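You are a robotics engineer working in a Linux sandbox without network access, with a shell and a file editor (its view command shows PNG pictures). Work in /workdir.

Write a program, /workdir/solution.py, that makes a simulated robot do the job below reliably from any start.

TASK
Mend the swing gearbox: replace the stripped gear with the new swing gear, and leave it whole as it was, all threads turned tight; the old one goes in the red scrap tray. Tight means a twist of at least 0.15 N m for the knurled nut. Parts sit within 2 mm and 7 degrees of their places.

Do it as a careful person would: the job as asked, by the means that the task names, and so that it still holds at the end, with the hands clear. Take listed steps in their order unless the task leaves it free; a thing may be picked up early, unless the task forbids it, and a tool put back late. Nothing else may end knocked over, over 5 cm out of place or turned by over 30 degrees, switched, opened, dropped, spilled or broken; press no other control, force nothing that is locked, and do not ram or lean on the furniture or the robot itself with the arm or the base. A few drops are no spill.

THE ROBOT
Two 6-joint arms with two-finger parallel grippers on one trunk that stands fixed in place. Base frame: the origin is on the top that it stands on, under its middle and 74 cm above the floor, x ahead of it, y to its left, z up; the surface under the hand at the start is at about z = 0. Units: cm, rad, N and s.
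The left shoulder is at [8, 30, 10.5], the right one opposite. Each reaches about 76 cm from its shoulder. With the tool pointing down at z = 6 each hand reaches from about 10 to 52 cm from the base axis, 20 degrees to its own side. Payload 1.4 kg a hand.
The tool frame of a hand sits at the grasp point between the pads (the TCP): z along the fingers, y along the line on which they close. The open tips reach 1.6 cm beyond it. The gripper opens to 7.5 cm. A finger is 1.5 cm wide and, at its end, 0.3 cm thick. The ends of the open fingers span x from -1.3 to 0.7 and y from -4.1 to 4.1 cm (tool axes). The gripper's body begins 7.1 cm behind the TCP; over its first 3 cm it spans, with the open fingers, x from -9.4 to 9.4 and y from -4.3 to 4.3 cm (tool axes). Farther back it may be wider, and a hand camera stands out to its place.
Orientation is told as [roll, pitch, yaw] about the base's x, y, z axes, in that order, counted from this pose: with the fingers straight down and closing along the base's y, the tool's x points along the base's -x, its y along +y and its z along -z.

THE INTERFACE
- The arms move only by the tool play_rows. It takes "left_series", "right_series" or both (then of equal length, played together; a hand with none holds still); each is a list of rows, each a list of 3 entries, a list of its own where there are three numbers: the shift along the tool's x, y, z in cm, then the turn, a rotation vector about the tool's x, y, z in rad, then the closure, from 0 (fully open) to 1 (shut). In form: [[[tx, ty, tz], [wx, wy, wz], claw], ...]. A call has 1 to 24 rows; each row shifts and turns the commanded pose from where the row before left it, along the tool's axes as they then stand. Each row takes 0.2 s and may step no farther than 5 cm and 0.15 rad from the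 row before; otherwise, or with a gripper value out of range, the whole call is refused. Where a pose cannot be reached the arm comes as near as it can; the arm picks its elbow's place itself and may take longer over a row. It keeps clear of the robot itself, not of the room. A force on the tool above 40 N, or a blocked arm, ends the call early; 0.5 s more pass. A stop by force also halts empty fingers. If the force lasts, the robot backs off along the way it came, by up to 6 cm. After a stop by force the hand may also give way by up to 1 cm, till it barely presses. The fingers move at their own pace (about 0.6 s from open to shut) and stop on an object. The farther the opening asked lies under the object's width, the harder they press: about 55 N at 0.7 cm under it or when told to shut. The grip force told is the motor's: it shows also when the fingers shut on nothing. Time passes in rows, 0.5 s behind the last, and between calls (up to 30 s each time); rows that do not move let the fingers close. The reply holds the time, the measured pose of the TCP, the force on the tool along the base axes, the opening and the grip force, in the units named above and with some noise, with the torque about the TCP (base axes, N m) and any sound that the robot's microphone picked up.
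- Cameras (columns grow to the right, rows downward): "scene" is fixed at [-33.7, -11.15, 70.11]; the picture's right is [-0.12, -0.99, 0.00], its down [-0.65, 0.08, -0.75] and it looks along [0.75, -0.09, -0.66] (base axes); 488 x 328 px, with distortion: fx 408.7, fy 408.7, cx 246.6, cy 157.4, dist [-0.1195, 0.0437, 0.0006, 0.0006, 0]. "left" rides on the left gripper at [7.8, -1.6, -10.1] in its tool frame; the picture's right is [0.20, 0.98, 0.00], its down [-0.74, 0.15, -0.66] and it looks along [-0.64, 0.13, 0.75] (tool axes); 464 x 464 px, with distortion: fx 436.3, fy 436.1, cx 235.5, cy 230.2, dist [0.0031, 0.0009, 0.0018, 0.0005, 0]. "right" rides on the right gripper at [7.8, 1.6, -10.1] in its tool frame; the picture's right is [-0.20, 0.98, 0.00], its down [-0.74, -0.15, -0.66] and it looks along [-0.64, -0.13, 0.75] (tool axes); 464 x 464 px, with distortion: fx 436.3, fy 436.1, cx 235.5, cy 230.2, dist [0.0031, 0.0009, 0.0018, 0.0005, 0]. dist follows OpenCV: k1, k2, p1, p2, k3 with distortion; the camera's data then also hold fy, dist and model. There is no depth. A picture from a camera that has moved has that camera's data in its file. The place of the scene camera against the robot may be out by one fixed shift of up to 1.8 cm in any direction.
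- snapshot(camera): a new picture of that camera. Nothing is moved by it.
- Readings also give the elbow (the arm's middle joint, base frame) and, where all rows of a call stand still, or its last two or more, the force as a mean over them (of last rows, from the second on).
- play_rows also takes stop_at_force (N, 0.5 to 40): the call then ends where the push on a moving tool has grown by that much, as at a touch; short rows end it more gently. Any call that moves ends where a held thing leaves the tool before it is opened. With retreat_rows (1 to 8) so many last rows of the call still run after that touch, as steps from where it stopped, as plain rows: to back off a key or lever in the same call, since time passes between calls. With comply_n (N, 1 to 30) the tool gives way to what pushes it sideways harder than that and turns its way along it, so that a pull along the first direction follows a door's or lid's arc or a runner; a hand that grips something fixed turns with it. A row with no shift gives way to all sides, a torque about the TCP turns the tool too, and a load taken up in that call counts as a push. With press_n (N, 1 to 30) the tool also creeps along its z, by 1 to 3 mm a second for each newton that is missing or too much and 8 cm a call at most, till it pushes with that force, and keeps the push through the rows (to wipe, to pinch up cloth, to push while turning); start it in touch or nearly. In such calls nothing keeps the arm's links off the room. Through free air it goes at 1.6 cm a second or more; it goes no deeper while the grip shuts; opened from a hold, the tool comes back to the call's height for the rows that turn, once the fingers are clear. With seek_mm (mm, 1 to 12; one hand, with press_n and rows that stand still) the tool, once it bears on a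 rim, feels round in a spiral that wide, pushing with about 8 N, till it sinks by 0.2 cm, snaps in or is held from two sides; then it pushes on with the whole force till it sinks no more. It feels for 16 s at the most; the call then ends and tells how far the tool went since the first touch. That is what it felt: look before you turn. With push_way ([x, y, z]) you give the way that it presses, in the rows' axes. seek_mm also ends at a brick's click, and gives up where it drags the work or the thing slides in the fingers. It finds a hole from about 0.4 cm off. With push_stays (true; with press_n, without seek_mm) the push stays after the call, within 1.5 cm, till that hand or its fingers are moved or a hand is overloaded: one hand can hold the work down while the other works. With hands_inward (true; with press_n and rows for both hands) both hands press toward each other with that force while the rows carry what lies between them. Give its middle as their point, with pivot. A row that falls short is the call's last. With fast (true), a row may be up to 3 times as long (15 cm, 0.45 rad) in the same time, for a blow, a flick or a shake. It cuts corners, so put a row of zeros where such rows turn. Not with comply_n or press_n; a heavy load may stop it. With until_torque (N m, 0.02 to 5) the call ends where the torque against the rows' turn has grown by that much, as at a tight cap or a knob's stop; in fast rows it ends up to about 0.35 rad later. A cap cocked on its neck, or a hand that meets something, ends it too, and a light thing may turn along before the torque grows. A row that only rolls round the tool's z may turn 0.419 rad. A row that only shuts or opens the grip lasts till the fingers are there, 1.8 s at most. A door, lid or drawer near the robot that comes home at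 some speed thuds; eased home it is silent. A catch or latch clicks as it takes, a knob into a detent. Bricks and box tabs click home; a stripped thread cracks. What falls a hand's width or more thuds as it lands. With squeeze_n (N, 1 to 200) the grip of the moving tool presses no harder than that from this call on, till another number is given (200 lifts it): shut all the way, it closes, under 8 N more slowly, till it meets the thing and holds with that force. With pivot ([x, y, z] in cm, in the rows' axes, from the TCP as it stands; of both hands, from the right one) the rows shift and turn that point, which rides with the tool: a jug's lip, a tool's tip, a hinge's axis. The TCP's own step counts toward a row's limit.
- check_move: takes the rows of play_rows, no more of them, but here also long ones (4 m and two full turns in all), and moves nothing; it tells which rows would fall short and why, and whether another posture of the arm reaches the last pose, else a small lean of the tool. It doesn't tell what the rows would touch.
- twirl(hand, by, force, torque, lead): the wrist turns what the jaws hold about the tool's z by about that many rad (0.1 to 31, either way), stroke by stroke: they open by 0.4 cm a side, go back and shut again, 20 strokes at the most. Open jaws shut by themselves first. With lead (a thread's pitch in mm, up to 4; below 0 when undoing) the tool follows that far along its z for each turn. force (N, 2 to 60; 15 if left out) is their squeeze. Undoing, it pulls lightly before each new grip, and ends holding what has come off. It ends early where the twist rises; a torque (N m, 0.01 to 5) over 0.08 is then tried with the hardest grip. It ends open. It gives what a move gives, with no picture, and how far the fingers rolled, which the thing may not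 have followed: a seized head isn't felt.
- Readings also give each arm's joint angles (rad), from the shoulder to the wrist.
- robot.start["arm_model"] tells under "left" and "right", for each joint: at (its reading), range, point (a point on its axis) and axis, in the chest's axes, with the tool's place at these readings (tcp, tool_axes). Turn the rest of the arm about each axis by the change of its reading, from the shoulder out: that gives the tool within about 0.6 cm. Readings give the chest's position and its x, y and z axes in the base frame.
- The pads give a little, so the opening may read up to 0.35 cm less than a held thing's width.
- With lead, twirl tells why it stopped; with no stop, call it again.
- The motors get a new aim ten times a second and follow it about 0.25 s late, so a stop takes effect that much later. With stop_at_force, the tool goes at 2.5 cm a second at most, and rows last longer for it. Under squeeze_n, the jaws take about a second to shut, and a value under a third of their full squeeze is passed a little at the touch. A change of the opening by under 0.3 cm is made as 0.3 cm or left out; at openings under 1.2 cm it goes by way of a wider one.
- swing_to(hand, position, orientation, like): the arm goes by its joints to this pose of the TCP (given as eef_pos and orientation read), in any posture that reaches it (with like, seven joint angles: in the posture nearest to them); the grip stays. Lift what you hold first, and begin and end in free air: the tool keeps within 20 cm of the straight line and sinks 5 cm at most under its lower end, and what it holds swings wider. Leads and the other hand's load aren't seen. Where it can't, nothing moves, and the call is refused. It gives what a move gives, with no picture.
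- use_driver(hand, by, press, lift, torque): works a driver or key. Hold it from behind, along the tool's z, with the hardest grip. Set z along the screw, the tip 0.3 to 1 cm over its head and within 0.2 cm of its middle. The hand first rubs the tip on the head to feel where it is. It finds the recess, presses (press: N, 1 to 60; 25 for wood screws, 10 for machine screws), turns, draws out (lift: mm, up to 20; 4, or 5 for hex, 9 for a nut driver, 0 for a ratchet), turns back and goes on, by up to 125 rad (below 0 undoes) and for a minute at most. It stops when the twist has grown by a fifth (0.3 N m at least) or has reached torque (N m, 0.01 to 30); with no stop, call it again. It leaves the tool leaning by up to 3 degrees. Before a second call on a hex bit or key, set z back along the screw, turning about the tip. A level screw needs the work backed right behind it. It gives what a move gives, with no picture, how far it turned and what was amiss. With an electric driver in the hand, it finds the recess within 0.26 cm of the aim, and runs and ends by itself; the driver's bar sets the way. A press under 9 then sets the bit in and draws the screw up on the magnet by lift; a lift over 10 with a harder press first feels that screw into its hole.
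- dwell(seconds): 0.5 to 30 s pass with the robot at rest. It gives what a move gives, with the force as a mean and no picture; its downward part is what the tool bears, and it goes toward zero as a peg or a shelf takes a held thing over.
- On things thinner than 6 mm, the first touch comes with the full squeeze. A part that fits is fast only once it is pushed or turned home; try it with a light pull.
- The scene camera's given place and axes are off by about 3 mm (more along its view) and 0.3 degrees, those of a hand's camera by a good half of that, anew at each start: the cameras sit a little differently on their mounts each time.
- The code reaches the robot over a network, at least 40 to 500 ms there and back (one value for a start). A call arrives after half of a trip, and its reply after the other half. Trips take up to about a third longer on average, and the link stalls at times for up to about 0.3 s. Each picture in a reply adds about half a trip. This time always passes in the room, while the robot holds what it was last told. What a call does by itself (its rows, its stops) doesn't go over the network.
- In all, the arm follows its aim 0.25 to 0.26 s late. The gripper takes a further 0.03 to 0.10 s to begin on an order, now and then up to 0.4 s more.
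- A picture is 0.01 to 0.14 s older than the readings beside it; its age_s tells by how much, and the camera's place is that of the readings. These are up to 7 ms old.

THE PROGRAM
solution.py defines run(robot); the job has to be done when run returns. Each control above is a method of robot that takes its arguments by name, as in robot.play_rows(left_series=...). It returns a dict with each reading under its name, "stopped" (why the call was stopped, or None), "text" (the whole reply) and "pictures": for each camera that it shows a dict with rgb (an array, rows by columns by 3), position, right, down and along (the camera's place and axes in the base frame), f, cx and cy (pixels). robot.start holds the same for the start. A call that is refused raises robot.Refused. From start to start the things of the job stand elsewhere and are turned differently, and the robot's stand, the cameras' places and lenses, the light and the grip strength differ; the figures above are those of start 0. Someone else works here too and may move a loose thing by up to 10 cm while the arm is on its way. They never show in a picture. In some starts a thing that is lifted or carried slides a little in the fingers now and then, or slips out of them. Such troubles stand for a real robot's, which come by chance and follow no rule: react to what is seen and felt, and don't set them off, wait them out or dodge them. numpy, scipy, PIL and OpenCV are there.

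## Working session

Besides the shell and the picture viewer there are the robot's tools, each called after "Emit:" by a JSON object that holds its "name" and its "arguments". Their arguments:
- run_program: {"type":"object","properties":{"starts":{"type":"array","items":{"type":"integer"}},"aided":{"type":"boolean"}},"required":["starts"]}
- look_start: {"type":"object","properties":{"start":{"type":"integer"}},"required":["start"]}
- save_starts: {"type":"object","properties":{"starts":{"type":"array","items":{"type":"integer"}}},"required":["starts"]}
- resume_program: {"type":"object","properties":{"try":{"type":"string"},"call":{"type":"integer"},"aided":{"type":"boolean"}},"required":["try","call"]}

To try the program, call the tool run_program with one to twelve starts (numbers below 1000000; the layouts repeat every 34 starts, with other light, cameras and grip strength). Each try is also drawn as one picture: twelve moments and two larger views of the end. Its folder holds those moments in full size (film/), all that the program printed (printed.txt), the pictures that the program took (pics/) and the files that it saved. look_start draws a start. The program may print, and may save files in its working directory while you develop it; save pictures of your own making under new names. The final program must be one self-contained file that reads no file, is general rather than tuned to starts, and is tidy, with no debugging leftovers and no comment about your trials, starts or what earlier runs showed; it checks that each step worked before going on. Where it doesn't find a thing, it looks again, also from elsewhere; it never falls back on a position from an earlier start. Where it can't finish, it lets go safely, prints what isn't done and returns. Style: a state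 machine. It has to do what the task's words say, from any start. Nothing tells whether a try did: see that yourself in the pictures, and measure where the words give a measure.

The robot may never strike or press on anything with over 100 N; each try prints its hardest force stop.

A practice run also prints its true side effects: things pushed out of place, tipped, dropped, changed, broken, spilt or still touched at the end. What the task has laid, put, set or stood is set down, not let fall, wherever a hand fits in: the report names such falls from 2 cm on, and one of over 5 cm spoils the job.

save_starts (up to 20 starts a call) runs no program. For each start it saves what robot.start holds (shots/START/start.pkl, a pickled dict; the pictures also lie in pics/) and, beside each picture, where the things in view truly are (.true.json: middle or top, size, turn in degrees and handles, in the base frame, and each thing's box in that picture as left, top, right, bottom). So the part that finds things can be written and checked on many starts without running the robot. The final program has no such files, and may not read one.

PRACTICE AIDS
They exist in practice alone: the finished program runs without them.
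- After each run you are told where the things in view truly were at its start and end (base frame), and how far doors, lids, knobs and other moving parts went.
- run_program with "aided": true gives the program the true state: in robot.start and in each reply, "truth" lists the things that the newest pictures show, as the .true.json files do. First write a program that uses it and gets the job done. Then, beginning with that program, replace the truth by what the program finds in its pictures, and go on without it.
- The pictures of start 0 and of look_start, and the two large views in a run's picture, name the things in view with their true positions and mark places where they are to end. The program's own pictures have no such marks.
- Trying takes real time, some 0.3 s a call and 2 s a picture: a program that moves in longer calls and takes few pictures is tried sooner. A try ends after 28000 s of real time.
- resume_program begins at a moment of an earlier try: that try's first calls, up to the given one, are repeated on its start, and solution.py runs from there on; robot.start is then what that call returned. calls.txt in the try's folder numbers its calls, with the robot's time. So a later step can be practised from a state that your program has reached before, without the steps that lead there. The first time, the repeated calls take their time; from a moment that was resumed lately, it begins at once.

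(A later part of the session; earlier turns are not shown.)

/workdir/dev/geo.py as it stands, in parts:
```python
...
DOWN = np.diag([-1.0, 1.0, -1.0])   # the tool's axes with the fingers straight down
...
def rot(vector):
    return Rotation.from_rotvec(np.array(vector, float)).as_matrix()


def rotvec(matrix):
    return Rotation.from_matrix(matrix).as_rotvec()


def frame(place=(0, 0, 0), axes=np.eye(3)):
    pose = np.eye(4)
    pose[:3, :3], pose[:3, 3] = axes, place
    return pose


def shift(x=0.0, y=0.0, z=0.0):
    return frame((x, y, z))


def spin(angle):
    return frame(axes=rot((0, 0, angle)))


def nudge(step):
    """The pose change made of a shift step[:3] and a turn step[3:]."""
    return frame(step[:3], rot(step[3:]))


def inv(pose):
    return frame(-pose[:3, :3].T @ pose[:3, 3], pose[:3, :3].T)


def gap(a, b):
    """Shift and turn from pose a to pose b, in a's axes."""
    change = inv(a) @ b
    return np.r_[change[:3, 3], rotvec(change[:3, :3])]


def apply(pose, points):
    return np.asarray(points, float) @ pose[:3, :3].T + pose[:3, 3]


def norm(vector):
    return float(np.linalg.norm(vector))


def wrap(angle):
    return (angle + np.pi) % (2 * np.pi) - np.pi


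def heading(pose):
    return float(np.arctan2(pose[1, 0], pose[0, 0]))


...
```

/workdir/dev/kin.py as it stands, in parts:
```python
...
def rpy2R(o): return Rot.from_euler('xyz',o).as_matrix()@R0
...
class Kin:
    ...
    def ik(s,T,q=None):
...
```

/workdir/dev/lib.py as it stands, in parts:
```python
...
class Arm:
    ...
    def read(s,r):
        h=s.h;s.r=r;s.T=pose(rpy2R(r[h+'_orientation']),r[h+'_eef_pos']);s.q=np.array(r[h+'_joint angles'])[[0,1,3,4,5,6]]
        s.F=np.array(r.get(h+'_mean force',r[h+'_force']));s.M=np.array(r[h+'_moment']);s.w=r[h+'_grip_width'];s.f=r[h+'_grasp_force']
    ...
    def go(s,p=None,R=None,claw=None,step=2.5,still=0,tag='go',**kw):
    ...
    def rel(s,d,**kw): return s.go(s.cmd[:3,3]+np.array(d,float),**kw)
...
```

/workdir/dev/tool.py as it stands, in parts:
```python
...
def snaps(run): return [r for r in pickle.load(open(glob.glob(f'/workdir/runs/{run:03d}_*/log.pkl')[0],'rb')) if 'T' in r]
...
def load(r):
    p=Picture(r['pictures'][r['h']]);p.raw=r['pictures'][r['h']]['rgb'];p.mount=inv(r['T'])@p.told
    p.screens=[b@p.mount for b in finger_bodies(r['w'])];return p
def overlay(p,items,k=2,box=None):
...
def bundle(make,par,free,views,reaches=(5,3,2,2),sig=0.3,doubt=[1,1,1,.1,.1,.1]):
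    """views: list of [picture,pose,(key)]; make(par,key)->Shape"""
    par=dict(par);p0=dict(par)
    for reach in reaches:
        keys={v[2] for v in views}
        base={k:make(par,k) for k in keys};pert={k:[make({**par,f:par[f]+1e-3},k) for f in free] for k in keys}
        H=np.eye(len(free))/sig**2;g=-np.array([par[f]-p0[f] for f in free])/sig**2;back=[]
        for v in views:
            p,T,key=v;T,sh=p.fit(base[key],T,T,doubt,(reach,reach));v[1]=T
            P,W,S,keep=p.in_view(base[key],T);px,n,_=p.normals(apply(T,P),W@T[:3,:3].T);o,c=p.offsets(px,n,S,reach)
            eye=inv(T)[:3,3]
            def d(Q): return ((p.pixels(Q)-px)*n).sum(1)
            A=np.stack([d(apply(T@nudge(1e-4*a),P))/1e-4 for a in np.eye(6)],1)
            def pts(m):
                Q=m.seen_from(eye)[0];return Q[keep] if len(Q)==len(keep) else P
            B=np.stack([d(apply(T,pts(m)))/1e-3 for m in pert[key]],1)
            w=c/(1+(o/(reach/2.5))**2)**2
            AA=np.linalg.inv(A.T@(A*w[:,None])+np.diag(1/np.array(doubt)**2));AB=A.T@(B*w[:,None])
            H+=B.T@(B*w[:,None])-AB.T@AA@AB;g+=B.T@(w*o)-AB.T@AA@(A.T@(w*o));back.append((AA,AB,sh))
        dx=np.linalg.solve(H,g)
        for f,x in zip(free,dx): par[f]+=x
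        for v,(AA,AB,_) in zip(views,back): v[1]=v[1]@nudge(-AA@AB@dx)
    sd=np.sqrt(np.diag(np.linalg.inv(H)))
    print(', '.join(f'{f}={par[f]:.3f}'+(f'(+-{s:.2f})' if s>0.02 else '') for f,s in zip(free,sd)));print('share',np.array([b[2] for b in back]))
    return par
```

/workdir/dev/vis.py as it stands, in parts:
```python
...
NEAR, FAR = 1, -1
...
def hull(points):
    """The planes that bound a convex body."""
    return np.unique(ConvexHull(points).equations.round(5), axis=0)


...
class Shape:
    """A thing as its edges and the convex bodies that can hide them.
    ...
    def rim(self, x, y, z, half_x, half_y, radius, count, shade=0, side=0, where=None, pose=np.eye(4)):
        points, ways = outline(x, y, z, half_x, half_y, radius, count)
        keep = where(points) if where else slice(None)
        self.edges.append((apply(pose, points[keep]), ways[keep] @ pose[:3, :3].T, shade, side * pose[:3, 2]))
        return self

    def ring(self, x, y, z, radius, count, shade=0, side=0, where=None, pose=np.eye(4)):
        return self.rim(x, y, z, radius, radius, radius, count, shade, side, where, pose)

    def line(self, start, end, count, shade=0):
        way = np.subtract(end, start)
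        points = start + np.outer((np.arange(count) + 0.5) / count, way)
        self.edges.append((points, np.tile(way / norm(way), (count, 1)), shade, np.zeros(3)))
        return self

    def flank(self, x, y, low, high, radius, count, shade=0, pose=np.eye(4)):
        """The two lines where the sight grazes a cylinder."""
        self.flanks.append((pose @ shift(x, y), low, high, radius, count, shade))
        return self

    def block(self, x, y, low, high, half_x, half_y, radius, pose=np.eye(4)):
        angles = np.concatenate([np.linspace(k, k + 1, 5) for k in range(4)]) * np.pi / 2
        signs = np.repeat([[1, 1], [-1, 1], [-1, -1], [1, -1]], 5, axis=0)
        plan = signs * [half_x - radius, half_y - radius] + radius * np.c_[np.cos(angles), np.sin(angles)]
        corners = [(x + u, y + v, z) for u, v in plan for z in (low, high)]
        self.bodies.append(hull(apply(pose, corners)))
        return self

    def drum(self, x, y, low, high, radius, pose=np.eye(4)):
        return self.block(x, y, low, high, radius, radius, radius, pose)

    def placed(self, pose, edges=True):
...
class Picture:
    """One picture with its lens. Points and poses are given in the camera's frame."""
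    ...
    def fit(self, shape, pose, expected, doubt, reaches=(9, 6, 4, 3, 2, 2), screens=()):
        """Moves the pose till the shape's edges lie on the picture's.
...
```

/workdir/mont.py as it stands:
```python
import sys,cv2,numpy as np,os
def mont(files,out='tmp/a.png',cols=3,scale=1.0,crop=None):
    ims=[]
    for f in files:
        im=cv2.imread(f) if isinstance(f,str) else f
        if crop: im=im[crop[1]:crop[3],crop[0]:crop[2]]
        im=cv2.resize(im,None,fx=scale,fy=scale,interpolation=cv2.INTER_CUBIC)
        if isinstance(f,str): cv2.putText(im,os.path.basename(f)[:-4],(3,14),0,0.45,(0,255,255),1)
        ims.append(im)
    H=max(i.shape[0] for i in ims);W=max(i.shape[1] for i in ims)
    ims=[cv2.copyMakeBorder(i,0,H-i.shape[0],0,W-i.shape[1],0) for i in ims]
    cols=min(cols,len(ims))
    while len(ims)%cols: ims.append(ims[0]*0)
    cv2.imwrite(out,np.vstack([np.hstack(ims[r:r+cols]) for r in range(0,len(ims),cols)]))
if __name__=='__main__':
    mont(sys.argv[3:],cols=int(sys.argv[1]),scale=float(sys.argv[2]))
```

View /workdir/tmp/a.png

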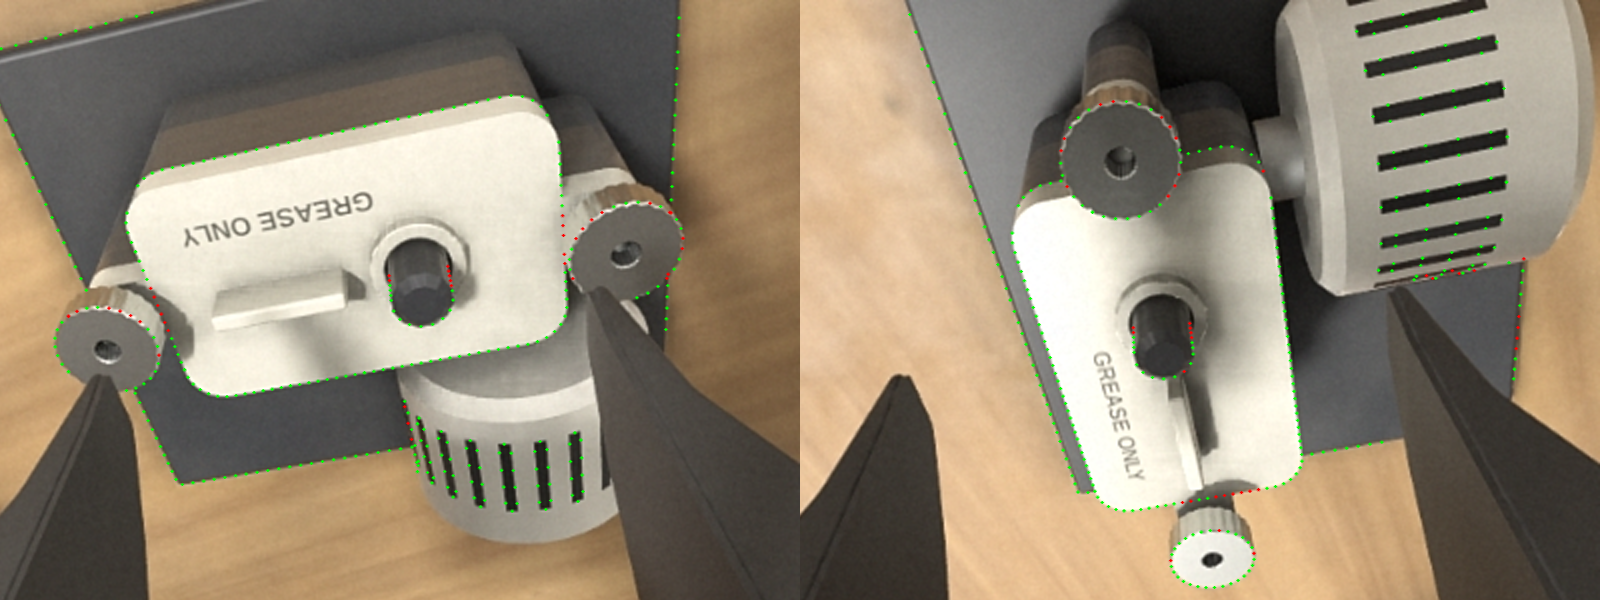

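View /workdir/tmp/b.png

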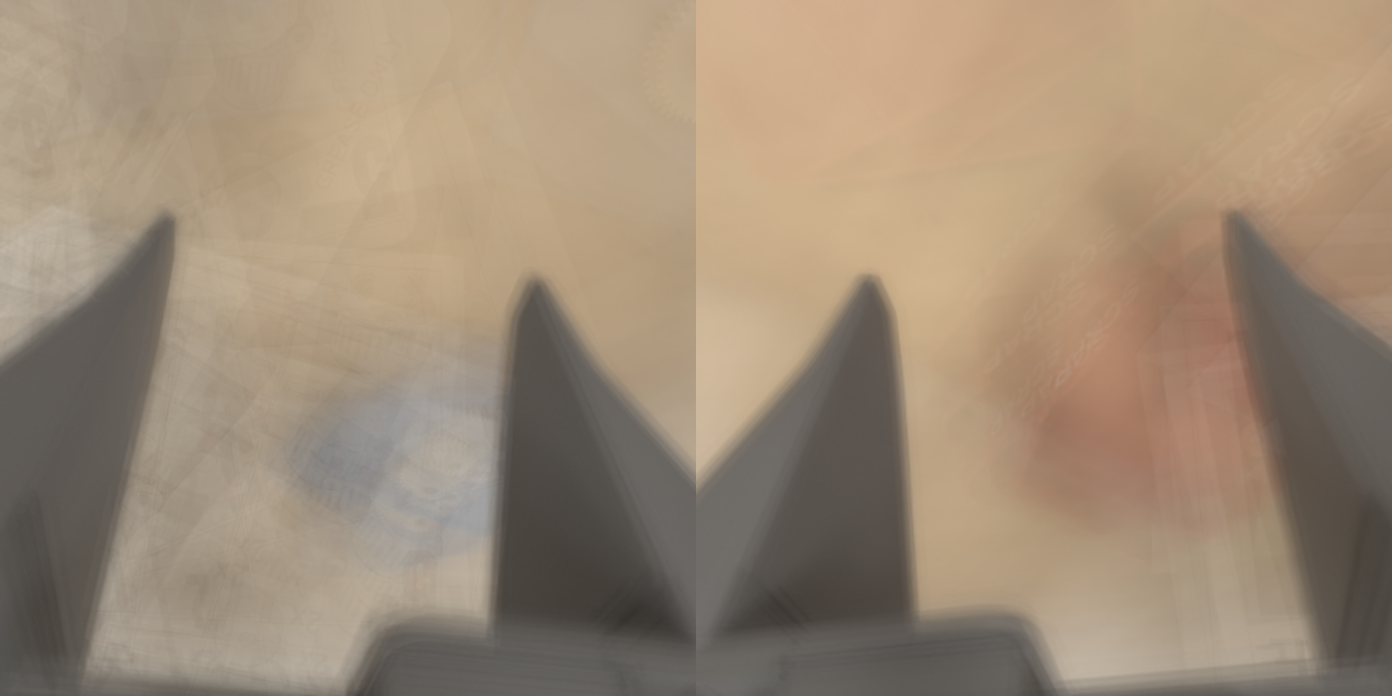

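```bash
cd /workdir; cat > dev/t6.py <<'E'
import sys;sys.path.insert(0,'/workdir/dev');sys.path.insert(0,'/workdir')
from tool import *
from mont import mont
def nominal(h):
    s=1 if h=='right' else -1
    along=np.array([-0.643,-0.133*s,0.754]);right=np.array([-0.2025*s,0.9793,0]);
    return frame([7.775,1.61*s,-10.085],Rotation.from_matrix(np.array([right,np.cross(along,right),along]).T).as_matrix())
# outline of the finger at +y, from root on the inner back edge round the tip to the root on the outer front edge
zb=[-6,-4,-2,-1,0,0.8,1.45];zf=[1.4,0.9,0,-1,-2,-3,-4,-5]
par={}
for i,x in enumerate([-5.6,-4.4,-3.1,-2.5,-1.85,-1.2,-0.65]): par[f'b{i}']=x
for i,(x,t) in enumerate([(.45,.15),(.65,.3),(.7,.45),(.75,.6),(.8,.8),(.85,1.15),(.9,1.55),(.9,2.0)]): par[f'x{i}']=x;par[f't{i}']=t
par['tz']=1.5;par['tx']=0.3;par['y0']=0
def make(p,w):
    s=Shape()
    path=[(p[f'b{i}'],p['y0'],z) for i,z in enumerate(zb)]+[(p['tx'],p['y0'],p['tz'])]+[(p[f'x{i}'],p[f't{i}'],z) for i,z in enumerate(zf)]
    cnt=[10,10,6,6,5,4,3,3,4,6,8,8,8,8,8]
    for k in(1,-1):
        q=np.array([(x,k*(w/2+y),z) for x,y,z in path])
        for i in range(len(q)-1):
            a,b=(q[i],q[i+1]) if k*SG>0 else (q[i+1],q[i])
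            s.line(a,b,cnt[i],-1)
    s.bodies.append(hull([(x,y,z) for x in(-5,2.0) for y in(-6,6) for z in(-7,-9)]))
    return s
SG=-1
views=[];hs=[]
for i in range(34):
    st=pickle.load(open(f'/workdir/shots/{i}/start.pkl','rb'))
    for h in('left','right'):
        p=Picture(st['pictures'][h]);p.raw=st['pictures'][h]['rgb'];views.append([p,inv(nominal(h)),7.5]);hs.append(h)
p,T,_=views[1]
sh={}
for SG in(1,-1): sh[SG]=p.fit(make(par,7.5),T,T,[.15]*3+[.003]*3,(12,9,6,4))[1]
SG=max(sh,key=sh.get);print(sh)
for r in snaps(4)[10:13]:
    p=load(r);p.screens=[];views.append([p,inv(nominal('right')),r['w']]);hs.append('right')
free=[k for k in par if k!='y0']
from scipy.optimize import least_squares
def refit(reach):
    m={w:make(par,w) for w in {v[2] for v in views}}
    for v,h in zip(views,hs):
        T0=inv(nominal(h));v[1],s=v[0].fit(m[v[2]],v[1],T0,[.15]*3+[.003]*3,reach)
refit((14,10,8,6))
for it in range(6):
    par=bundle(make,par,free,views,(6 if it<2 else 3,),sig=0.1,doubt=[.1]*3+[.001]*3) if it==5 else (lambda f:f)(None) or par
    if it<5:
        so=sys.stdout;sys.stdout=open(os.devnull,'w');par=bundle(make,par,free,views,(7 if it<2 else 3,),sig=0.1,doubt=[.1]*3+[.001]*3);sys.stdout=so
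    refit((5,3))
    D=np.array([gap(nominal(h),inv(v[1])) for v,h in zip(views,hs)]);Dt=np.array([inv(v[1])[:3,3]-nominal(h)[:3,3] for v,h in zip(views,hs)])
    print('L',Dt[:68:2].mean(0),Dt[:68:2].std(0),'R',Dt[1:68:2].mean(0),Dt[1:68:2].std(0),np.degrees(D[:68,3:].std(0)))
print(Dt[1],Dt[68:])
pickle.dump(par,open('/workdir/tmp/finger.pkl','wb'))
mont([overlay(views[i][0],[(make(par,views[i][2]),views[i][1])],2,(0,120,464,464)) for i in(0,1,70,9)],'/workdir/tmp/a.png',cols=2,scale=0.8)
E
python3 dev/t6.py
```

```text
{1: 0.12010829248641117, -1: 0.6071398928127159}
L [-0.027  0.036 -0.074] [0.164 0.108 0.154] R [-0.054 -0.042 -0.085] [0.142 0.126 0.109] [0.011 0.037 0.104]
L [-0.027  0.033 -0.073] [0.164 0.108 0.159] R [-0.054 -0.04  -0.091] [0.143 0.126 0.115] [0.011 0.029 0.089]
L [-0.026  0.029 -0.072] [0.166 0.108 0.165] R [-0.053 -0.036 -0.091] [0.144 0.126 0.121] [0.012 0.023 0.078]
L [-0.023  0.026 -0.072] [0.167 0.108 0.168] R [-0.051 -0.033 -0.092] [0.145 0.127 0.123] [0.013 0.022 0.071]
L [-0.021  0.023 -0.07 ] [0.167 0.109 0.17 ] R [-0.049 -0.03  -0.091] [0.145 0.127 0.125] [0.014 0.021 0.067]
b0=-5.600(+-0.10), b1=-4.613, b2=-3.174, b3=-2.473, b4=-1.789, b5=-1.082, b6=-0.484, x0=0.658, t0=0.201, x1=0.695, t1=0.289, x2=0.687, t2=0.454, x3=0.652, t3=0.645, x4=0.753, t4=0.872, x5=0.710, t5=1.359, x6=0.710, t6=1.773(+-0.02), x7=0.697(+-0.04), t7=2.206(+-0.04), tz=1.459, tx=0.522
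share [0.762 0.832 0.861 0.867 0.851 0.865 0.818 0.868 0.843 0.912 0.894 0.77  0.873 0.893 0.745 0.752 0.794 0.807 0.819 0.761 0.867 0.855 0.913 0.85  0.894 0.872 0.854 0.771
 0.853 0.765 0.834 0.761 0.82  0.881 0.832 0.802 0.891 0.773 0.879 0.809 0.863 0.862 0.801 0.83  0.87  0.856 0.778 0.707 0.833 0.883 0.873 0.835 0.803 0.707 0.883 0.763
 0.882 0.887 0.759 0.714 0.879 0.713 0.824 0.87  0.888 0.895 0.857 0.905 0.805 0.774 0.682]
L [-0.018  0.021 -0.067] [0.167 0.109 0.171] R [-0.046 -0.028 -0.088] [0.146 0.127 0.125] [0.014 0.021 0.066]
[-0.044 -0.07   0.133] [[-0.04  -0.066  0.111]
 [-0.073 -0.083  0.139]
 [-0.072 -0.096  0.106]]
```

View /workdir/tmp/a.png

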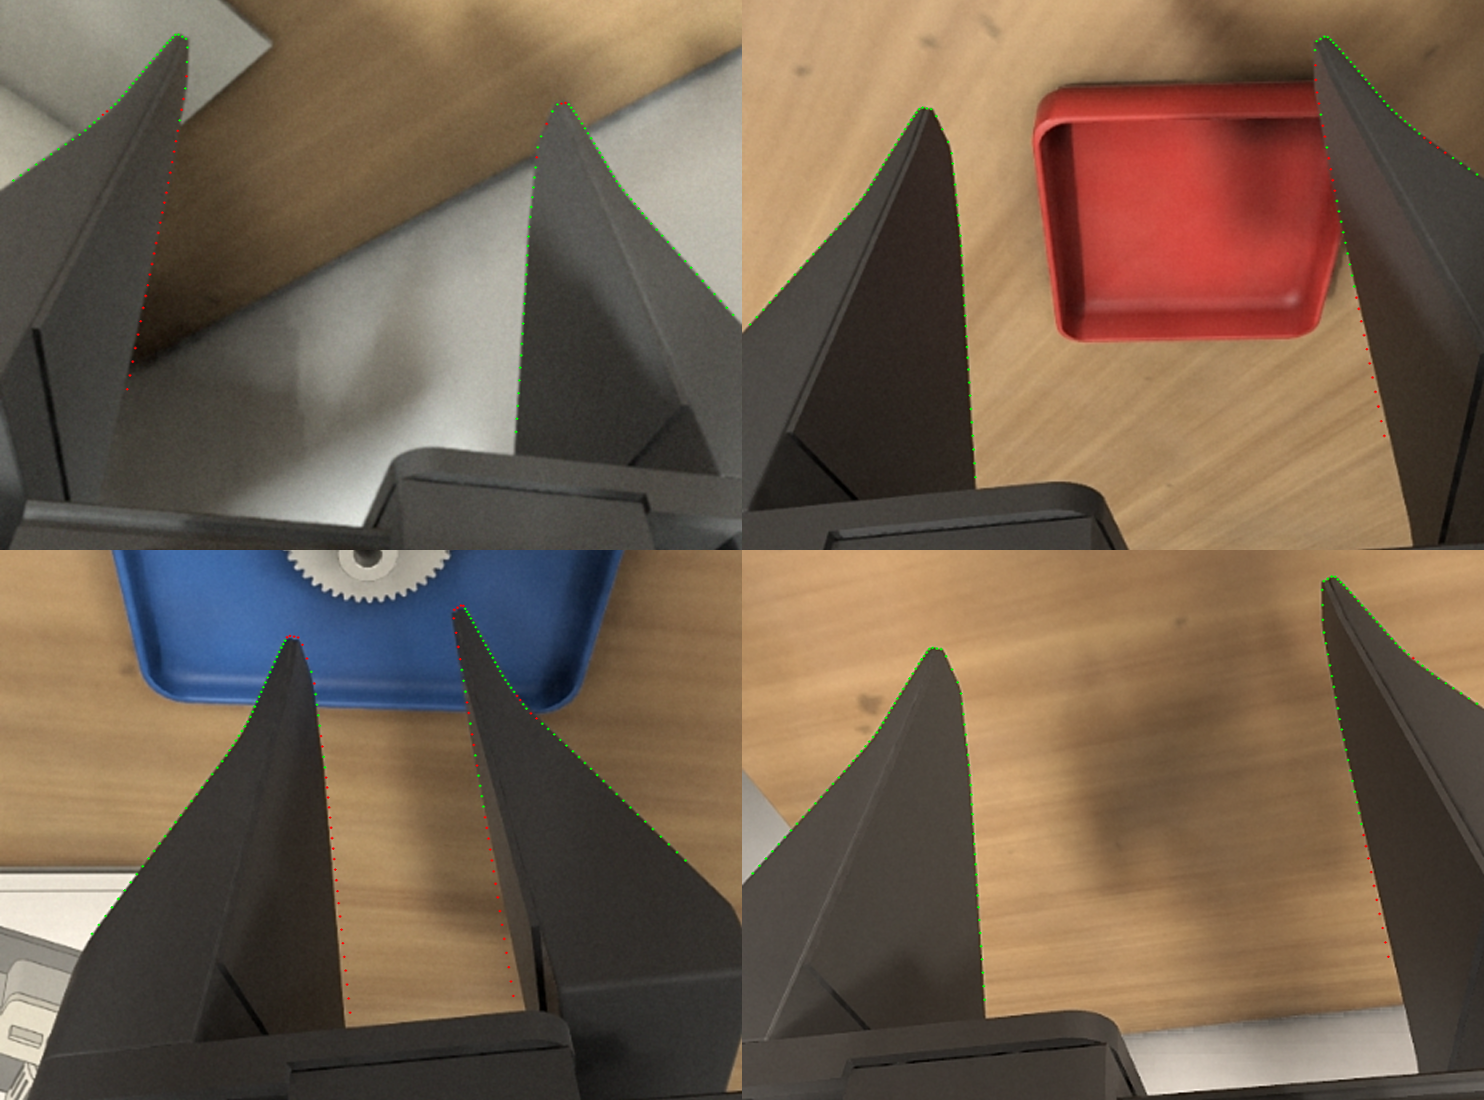

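```bash
cd /workdir; python3 - <<'E'
s=open('dev/tool.py').read()
s=s.replace("p,T,key=v;T,sh=p.fit(base[key],T,T,doubt,(reach,reach));v[1]=T","p,T,key=v[:3];E=v[3] if len(v)>3 else T;T,sh=p.fit(base[key],T,E,doubt,(reach,reach));v[1]=T")
s=s.replace("w=c/(1+(o/(reach/2.5))**2)**2","w=0.3*c/(1+(o/(reach/2.5))**2)**2")
s=s.replace("g+=B.T@(w*o)-AB.T@AA@(A.T@(w*o))","g+=B.T@(w*o)-AB.T@AA@(A.T@(w*o)-gap(E,T)/np.array(doubt)**2)")
open('dev/tool.py','w').write(s)
s=open('dev/t6.py').read()
s=s.replace("par[f'b{i}']=x\n","par[f'b{i}']=x;par[f'y{i}']=max(0,0.15-0.04*i)\n")
s=s.replace("par['tz']=1.5;par['tx']=0.3;par['y0']=0","par['tz']=1.5;par['tx']=0.3;par['y6']=0;par['y5']=0")
s=s.replace("(p[f'b{i}'],p['y0'],z)","(p[f'b{i}'],p[f'y{i}'],z)").replace("(p['tx'],p['y0'],p['tz'])","(p['tx'],0,p['tz'])")
s=s.replace("free=[k for k in par if k!='y0']","free=[k for k in par if k not in()]\nviews=[v+[v[1].copy()] for v in views]")
s=s[:s.index("for it in range(6):")]+'''
par=bundle(make,par,free,views,(7,5,4,3,3,2),sig=0.15,doubt=[.15]*3+[.0025]*3)
refit((5,3))
D=np.array([gap(nominal(h),inv(v[1])) for v,h in zip(views,hs)]);Dt=np.array([inv(v[1])[:3,3]-nominal(h)[:3,3] for v,h in zip(views,hs)])
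print('L',Dt[:68:2].mean(0),Dt[:68:2].std(0),'R',Dt[1:68:2].mean(0),Dt[1:68:2].std(0),np.degrees(D[:68,3:].std(0)),np.degrees(D[:68,3:].mean(0)))
'''+s[s.index("print(Dt[1]"):]
open('dev/t6.py','w').write(s)
E
python3 dev/t6.py
```

```text
{1: 0.09951227312488664, -1: 0.573764476148593}
b0=-5.600(+-0.15), y0=0.150(+-0.15), b1=-5.181(+-0.06), y1=0.183, b2=-3.532(+-0.04), y2=0.097, b3=-2.597(+-0.04), y3=0.029, b4=-1.715(+-0.04), y4=-0.028, b5=-1.010(+-0.05), y5=-0.028, b6=-0.393(+-0.04), y6=-0.033, x0=0.744, t0=0.188, x1=0.705(+-0.03), t1=0.326, x2=0.715(+-0.02), t2=0.477, x3=0.671(+-0.02), t3=0.679, x4=0.744(+-0.02), t4=0.967, x5=0.719(+-0.03), t5=1.425(+-0.02), x6=0.744(+-0.04), t6=1.807(+-0.05), x7=0.877(+-0.09), t7=2.088(+-0.10), tz=1.534(+-0.02), tx=0.569(+-0.02)
share [0.756 0.891 0.934 0.968 0.927 0.91  0.898 0.888 0.916 0.985 0.979 0.861 0.944 0.949 0.8   0.802 0.827 0.875 0.866 0.779 0.936 0.882 0.982 0.935 0.951 0.92  0.919 0.846
 0.951 0.756 0.847 0.797 0.89  0.891 0.927 0.847 0.979 0.816 0.975 0.862 0.933 0.896 0.825 0.898 0.975 0.96  0.848 0.761 0.895 0.971 0.974 0.867 0.829 0.771 0.977 0.771
 0.964 0.944 0.767 0.777 0.935 0.72  0.924 0.969 0.945 0.979 0.939 0.978 0.883 0.88  0.763]
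L [0.02  0.016 0.011] [0.17 0.11 0.18] R [-0.003 -0.021 -0.022] [0.15  0.127 0.137] [0.018 0.016 0.057] [0.    0.006 0.006]
[-0.001 -0.065  0.194] [[-0.001 -0.061  0.184]
 [-0.038 -0.082  0.233]
 [-0.032 -0.09   0.193]]
```

```bash
cd /workdir
cat > solution.py <<'E'
import sys;sys.path.insert(0,'/workdir/dev')
from lib import *
def run(robot):
    a=Arm(robot,'right')
    a.go([32,-20,12],rpy2R([0,0,0.4]),tag='')
    out=[]
    def rec(): out.append((a.kin.ik(a.cmd,a.q),a.kin.ik(a.T,a.q),a.cmd[:3,3].copy(),a.T[:3,3].copy(),a.F))
    rec()
    for ax in np.eye(3):
        for sg,n in((1,10),(-1,14),(1,8)):
            for i in range(n):
                a.rel(0.08*sg*ax,tag='');rec()
    for ax in np.eye(3):
        for sg,n in((1,6),(-1,8),(1,4)):
            for i in range(n):
                a.go(R=rot(0.005*sg*ax)@a.cmd[:3,:3],tag='');rec()
    pickle.dump(out,open('steps.pkl','wb'))
E
```

```text
(no output)
```

Emit:
{"name": "run_program", "arguments": {"starts": [0,12]}}

```text
start 0: the program ran to its end; ended at 141 s after 151 calls; force stops 0; side effects: none; picture: runs/006_start0/film.png
truly, at the start (base frame, cm): swing gear case middle [31.4, -14.9, 3.8], turned -57.0 degrees; new swing gear middle [17.6, 5.2, 1.5], turned -41.0 degrees; worm wheel middle [28.3, -15.3, 5.6], turned -57.0 degrees; gearbox cover middle [29.1, -16.5, 6.5], turned -57.0 degrees; knurled nut middle [26.0, -11.8, 7.0], turned -57.0 degrees; knurled nut middle [32.1, -21.2, 7.0], turned -57.0 degrees; scrap top [52.8, -29.3, 0.4], turned -10.0 degrees; red scrap tray middle [52.8, -29.3, 1.2], turned -10.0 degrees; gearbox leaflet middle [54.9, 7.1, 13.3], turned -39.0 degrees; blue spares tray middle [17.6, 5.2, 0.6], turned -41.0 degrees
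truly, at the end (base frame, cm): swing gear case middle [31.4, -14.9, 3.8], turned -57.0 degrees; new swing gear middle [17.6, 5.2, 1.5], turned -41.0 degrees; worm wheel middle [28.3, -15.3, 5.6], turned -57.0 degrees; gearbox cover middle [29.1, -16.5, 6.5], turned -57.0 degrees; knurled nut middle [26.0, -11.8, 7.0], turned -57.0 degrees; knurled nut middle [32.1, -21.2, 7.0], turned -57.0 degrees; scrap top [52.8, -29.3, 0.4], turned -10.0 degrees; red scrap tray middle [52.8, -29.3, 1.2], turned -10.0 degrees; gearbox leaflet middle [54.9, 7.1, 13.3], turned -39.0 degrees; blue spares tray middle [17.6, 5.2, 0.6], turned -41.0 degrees

start 12: the program ran to its end; ended at 147 s after 151 calls; force stops 0; side effects: none; picture: runs/006_start12/film.png
truly, at the start (base frame, cm): swing gear case middle [30.2, -10.9, 3.8], turned -22.0 degrees; new swing gear middle [19.6, 9.6, 1.5], turned -42.0 degrees; worm wheel middle [27.9, -13.0, 5.6], turned -22.0 degrees; gearbox cover middle [29.2, -13.5, 6.5], turned -22.0 degrees; knurled nut middle [24.0, -11.4, 7.0], turned -22.0 degrees; knurled nut middle [34.4, -15.6, 7.0], turned -22.0 degrees; scrap top [54.0, -28.1, 0.4], turned -32.0 degrees; red scrap tray middle [54.0, -28.1, 1.2], turned -32.0 degrees; blue spares tray middle [19.6, 9.6, 0.6], turned -42.0 degrees; gearbox leaflet middle [56.8, 7.0, 13.3], turned -54.0 degrees
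truly, at the end (base frame, cm): swing gear case middle [30.2, -10.9, 3.8], turned -22.0 degrees; new swing gear middle [19.6, 9.6, 1.5], turned -42.0 degrees; worm wheel middle [27.9, -13.0, 5.6], turned -22.0 degrees; gearbox cover middle [29.2, -13.5, 6.5], turned -22.0 degrees; knurled nut middle [24.0, -11.4, 7.0], turned -22.0 degrees; knurled nut middle [34.4, -15.6, 7.0], turned -22.0 degrees; scrap top [54.0, -28.1, 0.4], turned -32.0 degrees; red scrap tray middle [54.0, -28.1, 1.2], turned -32.0 degrees; blue spares tray middle [19.6, 9.6, 0.6], turned -42.0 degrees; gearbox leaflet middle [56.8, 7.0, 13.3], turned -54.0 degrees
```

```bash
cd /workdir; python3 -c "import matplotlib; print(matplotlib.__version__)"; cat > dev/plot.py <<'E'
import numpy as np,cv2
def plot(series,W=800,H=200,title=''):
    im=np.full((H,W,3),255,np.uint8);lo=min(np.min(s) for s in series);hi=max(np.max(s) for s in series)+1e-9
    for s,c in zip(series,[(255,0,0),(0,0,255),(0,150,0),(0,0,0)]):
        p=np.c_[np.linspace(5,W-5,len(s)),H-8-(np.array(s)-lo)/(hi-lo)*(H-24)].astype(np.int32)
        cv2.polylines(im,[p],False,c,1,cv2.LINE_AA)
    cv2.putText(im,f'{title} [{lo:.4f},{hi:.4f}]',(5,12),0,0.4,(0,0,0));im[-1]=0;im[:,-1]=0;return im
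E
python3 - <<'E'
import pickle,sys,glob;sys.path.insert(0,'dev')
from plot import *
cols=[]
for f in sorted(glob.glob('runs/*/steps.pkl')):
    o=pickle.load(open(f,'rb'));qc,q,pc,p,F=[np.array([x[k] for x in o]) for k in range(5)]
    cols.append(np.vstack([plot([qc[:,j],q[:,j]],700,120,f'j{j+1}') for j in range(6)]+[plot([pc[:,j],p[:,j]],700,120,'xyz'[j]) for j in range(3)]))
    print(np.round((qc-q).min(0),4),np.round((qc-q).max(0),4))
cv2.imwrite('tmp/a.png',np.hstack(cols))
E
```

```text
[-0.0067 -0.0114 -0.0088 -0.01   -0.006  -0.0107] [0.0062 0.0081 0.0128 0.0063 0.0095 0.0105]
[-0.0063 -0.0111 -0.0119 -0.0092 -0.0064 -0.0078] [0.0137 0.0081 0.0084 0.0081 0.0054 0.0089]Traceback (most recent call last):
  File "<string>", line 1, in <module>
    import matplotlib; print(matplotlib.__version__)
    ^^^^^^^^^^^^^^^^^
ModuleNotFoundError: No module named 'matplotlib'
```

View /workdir/tmp/a.png

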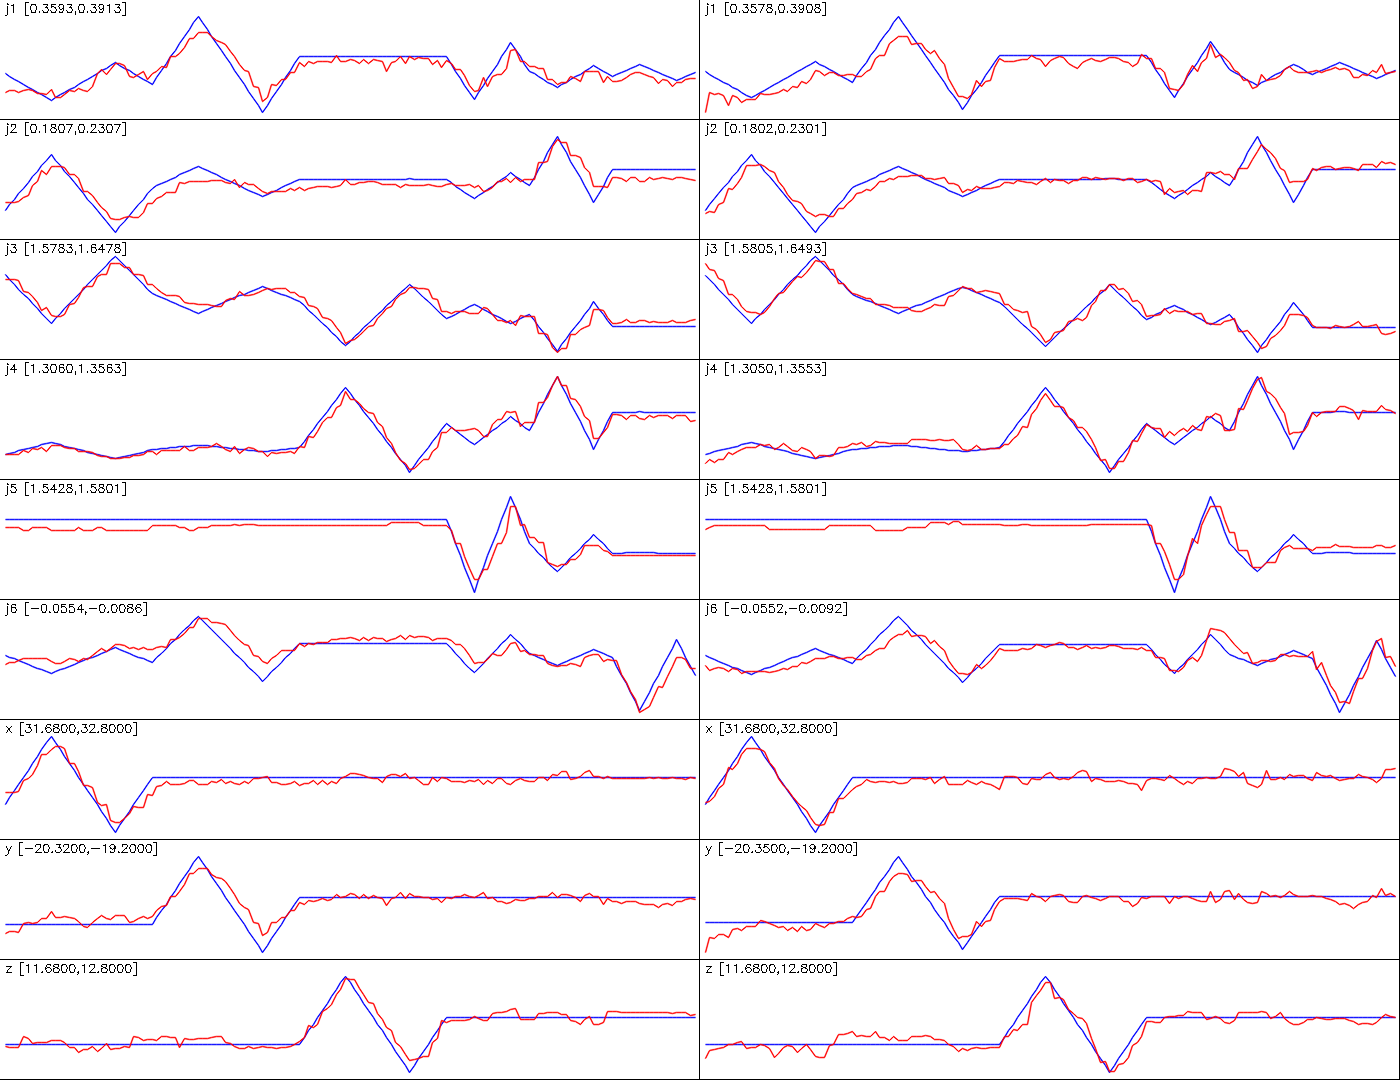

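```bash
cd /workdir
cat > dev/models.py <<'E'
from vis import *

# ---------------------------------------------------------------- the things' shapes
# A part's frame has its origin under its middle, z up. The gearbox's lies on the table under
# the cover's middle, with x along the line of the studs and y toward the motor.

TIP = 1.55   # how far the fingertips reach beyond the TCP


def finger_edges(width):
    path = np.array([(-5.18, 0.18, -4), (-3.53, 0.1, -2), (-2.6, 0.03, -1), (-1.72, -0.03, 0), (-1.01, -0.03, 0.8),
                     (-0.39, -0.03, 1.45), (0.57, 0, 1.53), (0.74, 0.19, 1.4), (0.71, 0.33, 0.9), (0.72, 0.48, 0),
                     (0.67, 0.68, -1), (0.74, 0.97, -2), (0.72, 1.43, -3), (0.74, 1.81, -4)])
    shape = Shape()
    for side in (1, -1):
        corners = ((path + [0, width / 2, 0]) * [1, side, 1])[::-side]
        for start, end in zip(corners, corners[1:]):
            shape.line(start, end, 6, -1)
    return shape.block(-1.5, 0, -9, -7, 3.5, 6, 0.1)


def finger_bodies(width):
    """The fingers and the gripper's body in the tool's frame. A cut is z, x from, x to, thickness."""
    cuts = [(1.55, -0.4, 0.72, 0.2), (-1.8, -3.4, 0.75, 0.9), (-7.5, -8.0, 0.75, 3.2)]
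    bodies = [hull([(x, side * (width / 2 + y), z) for z, low, high, thick in pair for x in (low, high)
                    for y in (0, thick)]) for side in (1, -1) for pair in (cuts[:2], cuts[1:])]
    return bodies + Shape().block(-1.5, 0, -9, -7, 3.7, 6, 0.1).bodies


def stand_shape():
    """The base plate and the motor."""
    shape = Shape().rim(0, 2.8, 0.87, 8.5, 7.5, 0.1, 130, -1, FAR).rim(0, 2.8, 0.39, 8.5, 7.5, 0.1, 130, -1, NEAR)
    axis = shift(-3.6, 0, 4.3) @ frame(axes=rot((-np.pi / 2, 0, 0)))
    return shape.block(0, 2.8, 0, 0.87, 8.5, 7.5, 0.1).drum(0, 0, 3.7, 8.6, 3.3, axis).drum(0, 0, 2, 4, 0.8, axis)


def slot_shape():
    """The motor's cooling slots."""
    shape = Shape()
    for number in range(-4, 5):
        place = shift(-3.6, 0, 4.31) @ frame(axes=rot((0, number * np.pi / 12, 0))) @ shift(z=3.32)
        corners = apply(place, [(0.15, 4.8, 0), (0.15, 7.2, 0), (-0.15, 7.2, 0), (-0.15, 4.8, 0)])
        for k in range(4):
            shape.line(corners[k], corners[(k + 1) % 4], (4, 1)[k % 2], -1)
    return shape


def case_shape():
    return Shape().block(0, 0, 0, 5.4, 4.6, 2.8, 0.9).block(0, 0, 0, 5.4, 6.4, 0.8, 0.8)


def cover_shape():
    def beside_ears(points):
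        return abs(points[:, 1]) > 0.9

    shape = Shape().rim(0, 0, 0.92, 4.61, 2.81, 0.92, 120, 1, FAR, beside_ears)
    shape.rim(0, 0, 0.04, 4.61, 2.81, 0.92, 120, 1, NEAR, beside_ears)
    return shape.block(0, 0, 0, 0.9, 4.6, 2.8, 0.9).block(0, 0, 0, 0.9, 6.4, 0.8, 0.8).block(1.65, 0, 0, 2.1, 1.5, 0.2, 0.01)


def nut_shape():
    return Shape().ring(0, 0, 1.4, 1.13, 30).drum(0, 0, 0.5, 1.4, 1.12)


def wheel_shape():
    return Shape().ring(0, 0, 5.03, 0.64, 16, -1, FAR).flank(0, 0, 3.8, 5, 0.64, 6, -1).drum(0, 0, 0, 5.1, 0.64)

E
cat > dev/arm.py <<'E'
from models import *

# ---------------------------------------------------------------- the arms

JOINTS = [0, 1, 3, 4, 5, 6]   # the third of the seven joints that are told does not move
FULL_OPEN = 7.5


class Chain:
    """An arm's kinematics, from the model that comes with the start."""

    def __init__(self, start, side):
        model = start["arm_model"][side]
        chest = frame(start["chest position"], np.array(start["chest axes"]).T)
        self.home = np.array(model["at"])[JOINTS]
        self.limits = np.array(model["range"])[JOINTS]
        self.points = apply(chest, np.array(model["point"])[JOINTS])
        self.axes = np.array(model["axis"])[JOINTS] @ chest[:3, :3].T
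        self.axes /= np.linalg.norm(self.axes, axis=1)[:, None]
        self.tool = chest @ frame(model["tcp"], Rotation.from_matrix(np.array(model["tool_axes"]).T).as_matrix())
        self.base = self.points[0, :2]

    def links(self, angles):
        """The tool's pose, and a point on each joint's axis and that axis."""
        pose, points, axes = np.eye(4), [], []
        turns = Rotation.from_rotvec(self.axes * (angles - self.home)[:, None]).as_matrix()
        for point, axis, turn in zip(self.points, self.axes, turns):
            points.append(apply(pose, point))
            axes.append(pose[:3, :3] @ axis)
            pose = pose @ frame(point - turn @ point, turn)
        return pose @ self.tool, np.array(points), np.array(axes)

    def pose(self, angles):
        return self.links(angles)[0]

    def bearing(self, place):
        return float(np.arctan2(place[1] - self.base[1], place[0] - self.base[0]))

    def angles(self, pose, guess=None):
        """The joint angles for a pose, whatever their ranges; None where it is too far."""
        if guess is None:
            guess = self.home.copy()
            bearing = self.bearing(pose[:3, 3])
            guess[0] = bearing * self.axes[0, 2]
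            guess[5] = wrap(heading(pose @ frame(axes=DOWN)) - bearing) * self.axes[5, 2]
        for _ in range(30):
            now, points, axes = self.links(guess)
            miss = np.r_[pose[:3, 3] - now[:3, 3], 20 * rotvec(pose[:3, :3] @ now[:3, :3].T)]
            if abs(miss).max() < 1e-3:
                return guess
            slopes = np.vstack([np.cross(axes, now[:3, 3] - points).T, 20 * axes.T])
            step = slopes.T @ np.linalg.solve(slopes @ slopes.T + 0.3 * np.eye(6), miss)
            guess = guess + step * min(1.0, 0.5 / abs(step).max())
        return None

    def margin(self, angles):
        """How far the joints are from their ends, in rad."""
        if angles is None:
            return -1.0
        return float(np.minimum(angles - self.limits[:, 0], self.limits[:, 1] - angles).min())


class Arm:
    """One arm. Poses are true ones: the readings plus the joints' errors as far as learnt."""

    def __init__(self, robot, side, start):
        self.robot, self.side = robot, side
        self.chain = Chain(start, side)
        self.errors = np.zeros(6)
        self.read(robot.start)
        self.command = self.told.copy()
        self.claw = 0.0
        self.told_mount = inv(self.told_pose(start)) @ Picture(start["pictures"][side]).told
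        self.mount = self.told_mount.copy()

    def told_pose(self, reply):
        axes = Rotation.from_euler("xyz", reply[self.side + "_orientation"]).as_matrix() @ DOWN
        return frame(reply[self.side + "_eef_pos"], axes)

    def read(self, reply):
        self.reply = reply
        self.told = self.told_pose(reply)
        self.joints = np.array(reply[self.side + "_joint angles"])[JOINTS]
        self.force = np.array(reply.get(self.side + "_mean force", reply[self.side + "_force"]))
        self.width = reply[self.side + "_grip_width"]
        self.squeeze = reply[self.side + "_grasp_force"]

    def corrected(self, pose, sign=1):
        """The true pose for a told one, or with sign -1 the told pose for a true one."""
        angles = self.chain.angles(pose)
        return pose if angles is None else self.chain.pose(angles + sign * self.errors)

    @property
    def pose(self):
        return self.corrected(self.told)

    def margin(self, pose):
        angles = self.chain.angles(pose)
        return self.chain.margin(None if angles is None else angles - self.errors)

    def play(self, commands, **options):
        """Plays one row for each commanded pose; False where the arm was stopped on the way."""
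        for first in range(0, len(commands), 24):
            rows = []
            for command in commands[first:first + 24]:
                step = gap(self.command, command)
                rows.append([step[:3].tolist(), step[3:].tolist(), self.claw])
                self.command = command
            self.read(self.robot.play_rows(**{self.side + "_series": rows}, **options))
            dbg(self, 'play %d %s' % (len(rows), options or ''))
            cut = bool(self.reply["stopped"]) or "out of reach" in self.reply["text"]
            if cut or "press_n" in options:
                self.command = self.told.copy()
            if cut:
                return False
        return True

    def line(self, goal, step, start=None):
        """Commands along the straight way to a commanded pose."""
        start = self.command if start is None else start
        way = gap(start, goal)
        count = int(max(1, np.ceil(norm(way[:3]) / step), np.ceil(norm(way[3:]) / 0.13)))
        return [start @ nudge(way * (k + 1) / count) for k in range(count)]

    def move(self, goal, step=2.0, **options):
        return self.play(self.line(self.corrected(goal, -1), step), **options)

    def settle(self, goal, within=0.05, tries=8):
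        """Goes to a pose in free air and works off what the joints' friction leaves."""
        aim = self.corrected(goal, -1)
        if not self.play(self.line(aim, 1.5)):
            return False
        for _ in range(tries):
            miss = gap(self.told, aim)
            if norm(miss[:3]) < within and norm(miss[3:]) < within / 5:
                break
            if not self.play(self.line(self.command @ nudge(0.8 * miss), 1.0)):
                return False
        return True

    def open(self, width):
        self.claw = float(np.clip(1 - width / FULL_OPEN, 0, 1))
        self.play([self.command])

    def shut(self, force):
        self.claw = 1.0
        self.play([self.command], squeeze_n=force)

    def twirl(self, **options):
        self.read(self.robot.twirl(hand=self.side, **options))
        dbg(self, 'twirl %s' % options)
        self.command = self.told.copy()
        self.claw = 1.0 if self.squeeze > 1.5 else float(np.clip(1 - self.width / FULL_OPEN, 0, 1))

    def look(self):
        """A picture from the hand; its pose is where the camera truly is, as far as known."""
        data = self.robot.snapshot(camera=self.side)["pictures"][self.side]
        picture = Picture(data)
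        picture.pose = self.pose @ self.mount
        picture.screens = [planes @ self.mount for planes in finger_bodies(self.width)]
        dbg_pic(self, data, picture)
        return picture

    def learn_mount(self, picture):
        """Finds how the camera sits on the hand from where it shows the fingers."""
        picture.screens, screens = [], picture.screens
        expected = inv(self.told_mount)
        tool, share = picture.fit(finger_edges(self.width), expected, expected, [0.15] * 3 + [0.0025] * 3,
                                  (14, 10, 8, 6, 4, 3, 2))
        picture.screens = screens
        return inv(tool), share

E
cat > dev/dbg.py <<'E'
import pickle,numpy as np,builtins,cv2
from geo import *
np.set_printoptions(precision=2,suppress=True,linewidth=200)
LOG=[];N=[0];QUIET=[False]
def dbg(a,tag):
    N[0]+=1;r=a.reply
    extra=[l for l in r['text'].split('\n') if not l.startswith(('left_','right_','chest','time','left joints','right joints'))]
    o=np.degrees(Rotation.from_matrix(a.told[:3,:3]@DOWN).as_euler('xyz'))
    print(f"  .{N[0]} {a.side[0]} {tag} t={r['time']} p={a.told[:3,3]} o={np.round(o,1)} e={a.told[:3,3]-a.command[:3,3]} F={np.round(a.force,1)} M={np.array(r[a.side+'_moment'])} w={a.width} g={a.squeeze}",r['stopped'] or '',*extra)
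def dbg_pic(a,data,p):
    N[0]+=1;p.raw=data['rgb'];p.n=N[0]
    LOG.append(dict(pictures={a.side:data},T=a.told.copy(),q=a.joints.copy(),w=a.width,h=a.side,mount=a.mount.copy(),pose=p.pose.copy(),n=N[0],errors=a.errors.copy()));print(f'  .{N[0]} pic #{len(LOG)-1}')
def save(): pickle.dump(LOG,open('log.pkl','wb'))
builtins.dbg=dbg;builtins.dbg_pic=dbg_pic
E
cat > dev/exp.py <<'E'
from dbg import *
from arm import *
import json
def setup(robot,start,side):
    st=pickle.load(open(f'/workdir/shots/{start}/start.pkl','rb'));a=Arm(robot,side,st)
    p=Picture(st['pictures'][side]);w=a.width;a.width=7.5;a.mount,s=a.learn_mount(p);a.width=w;print('mount',s,a.mount[:3,3]-a.told_mount[:3,3])
    c=[x for x in json.load(open(f'/workdir/shots/{start}/pics/000_scene.true.json'))['things'] if x['name']=='gearbox cover'][0]
    if a.squeeze>3: a.claw=1.0
    else: a.claw=1-a.width/7.5
    return a,shift(*c['centre'][:2])@spin(np.radians(c['yaw']))
def down(x,y,z,yaw): return shift(x,y,z)@spin(yaw)@frame(axes=DOWN)
def fix(a,G,shape,wide=False):
    p=a.look();T0=inv(p.pose)@G;rng=np.random.default_rng(0);best=[]
    for k in range(8 if wide else 1):
        T1=T0@nudge(rng.normal(size=6)*[.25,.25,.25,.01,.01,.01]*(k>0))
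        best.append(p.fit(shape,T1,T0,[.4,.4,.4,.02,.02,.02],(14,9,6,4,3) if wide else (7,5,3)))
    T=max(best,key=lambda b:b[1])[0]
    T,s=p.fit(Shape(shape,slot_shape()),T,T0,[.4,.4,.4,.02,.02,.02],(3,2,2));LOG[-1]['fit']=T
    N_=p.pose@T;g=gap(G,N_);print('fix %.2f'%s,g[:3],np.degrees(g[3:]),'tool in G',(inv(N_)@a.pose)[:3,3]);return N_
E
cat > solution.py <<'E'
import sys;sys.path.insert(0,'/workdir/dev')
from exp import *
def run(robot):
  try:
    a,G=setup(robot,0,'right')
    sh=Shape(stand_shape(),case_shape(),cover_shape().placed(shift(z=5.4)),nut_shape().placed(shift(5.6,0,6.3)),nut_shape().placed(shift(-5.6,0,6.3)),wheel_shape().placed(shift(-1.4,0,3)))
    a.move(G@down(0,-2,14,np.pi/2));G=fix(a,G,sh,True)
    a.open(3.4)
    a.move(G@down(5.6,0,11,np.pi/2));G=fix(a,G,sh)
    a.settle(G@down(5.6,0,8.5,np.pi/2));G=fix(a,G,sh)
    a.settle(G@down(5.6,0,8.5,np.pi/2));G=fix(a,G,sh)
    for k in range(6):
        a.twirl(by=-6.28,lead=-1.0,force=30);print(a.reply['text'] if k==0 else '')
        G=fix(a,G,sh)
        if a.squeeze>3: break
    a.move(shift(z=2.5)@a.pose);a.look()
  finally: save()
E
```

```text
(no output)
```

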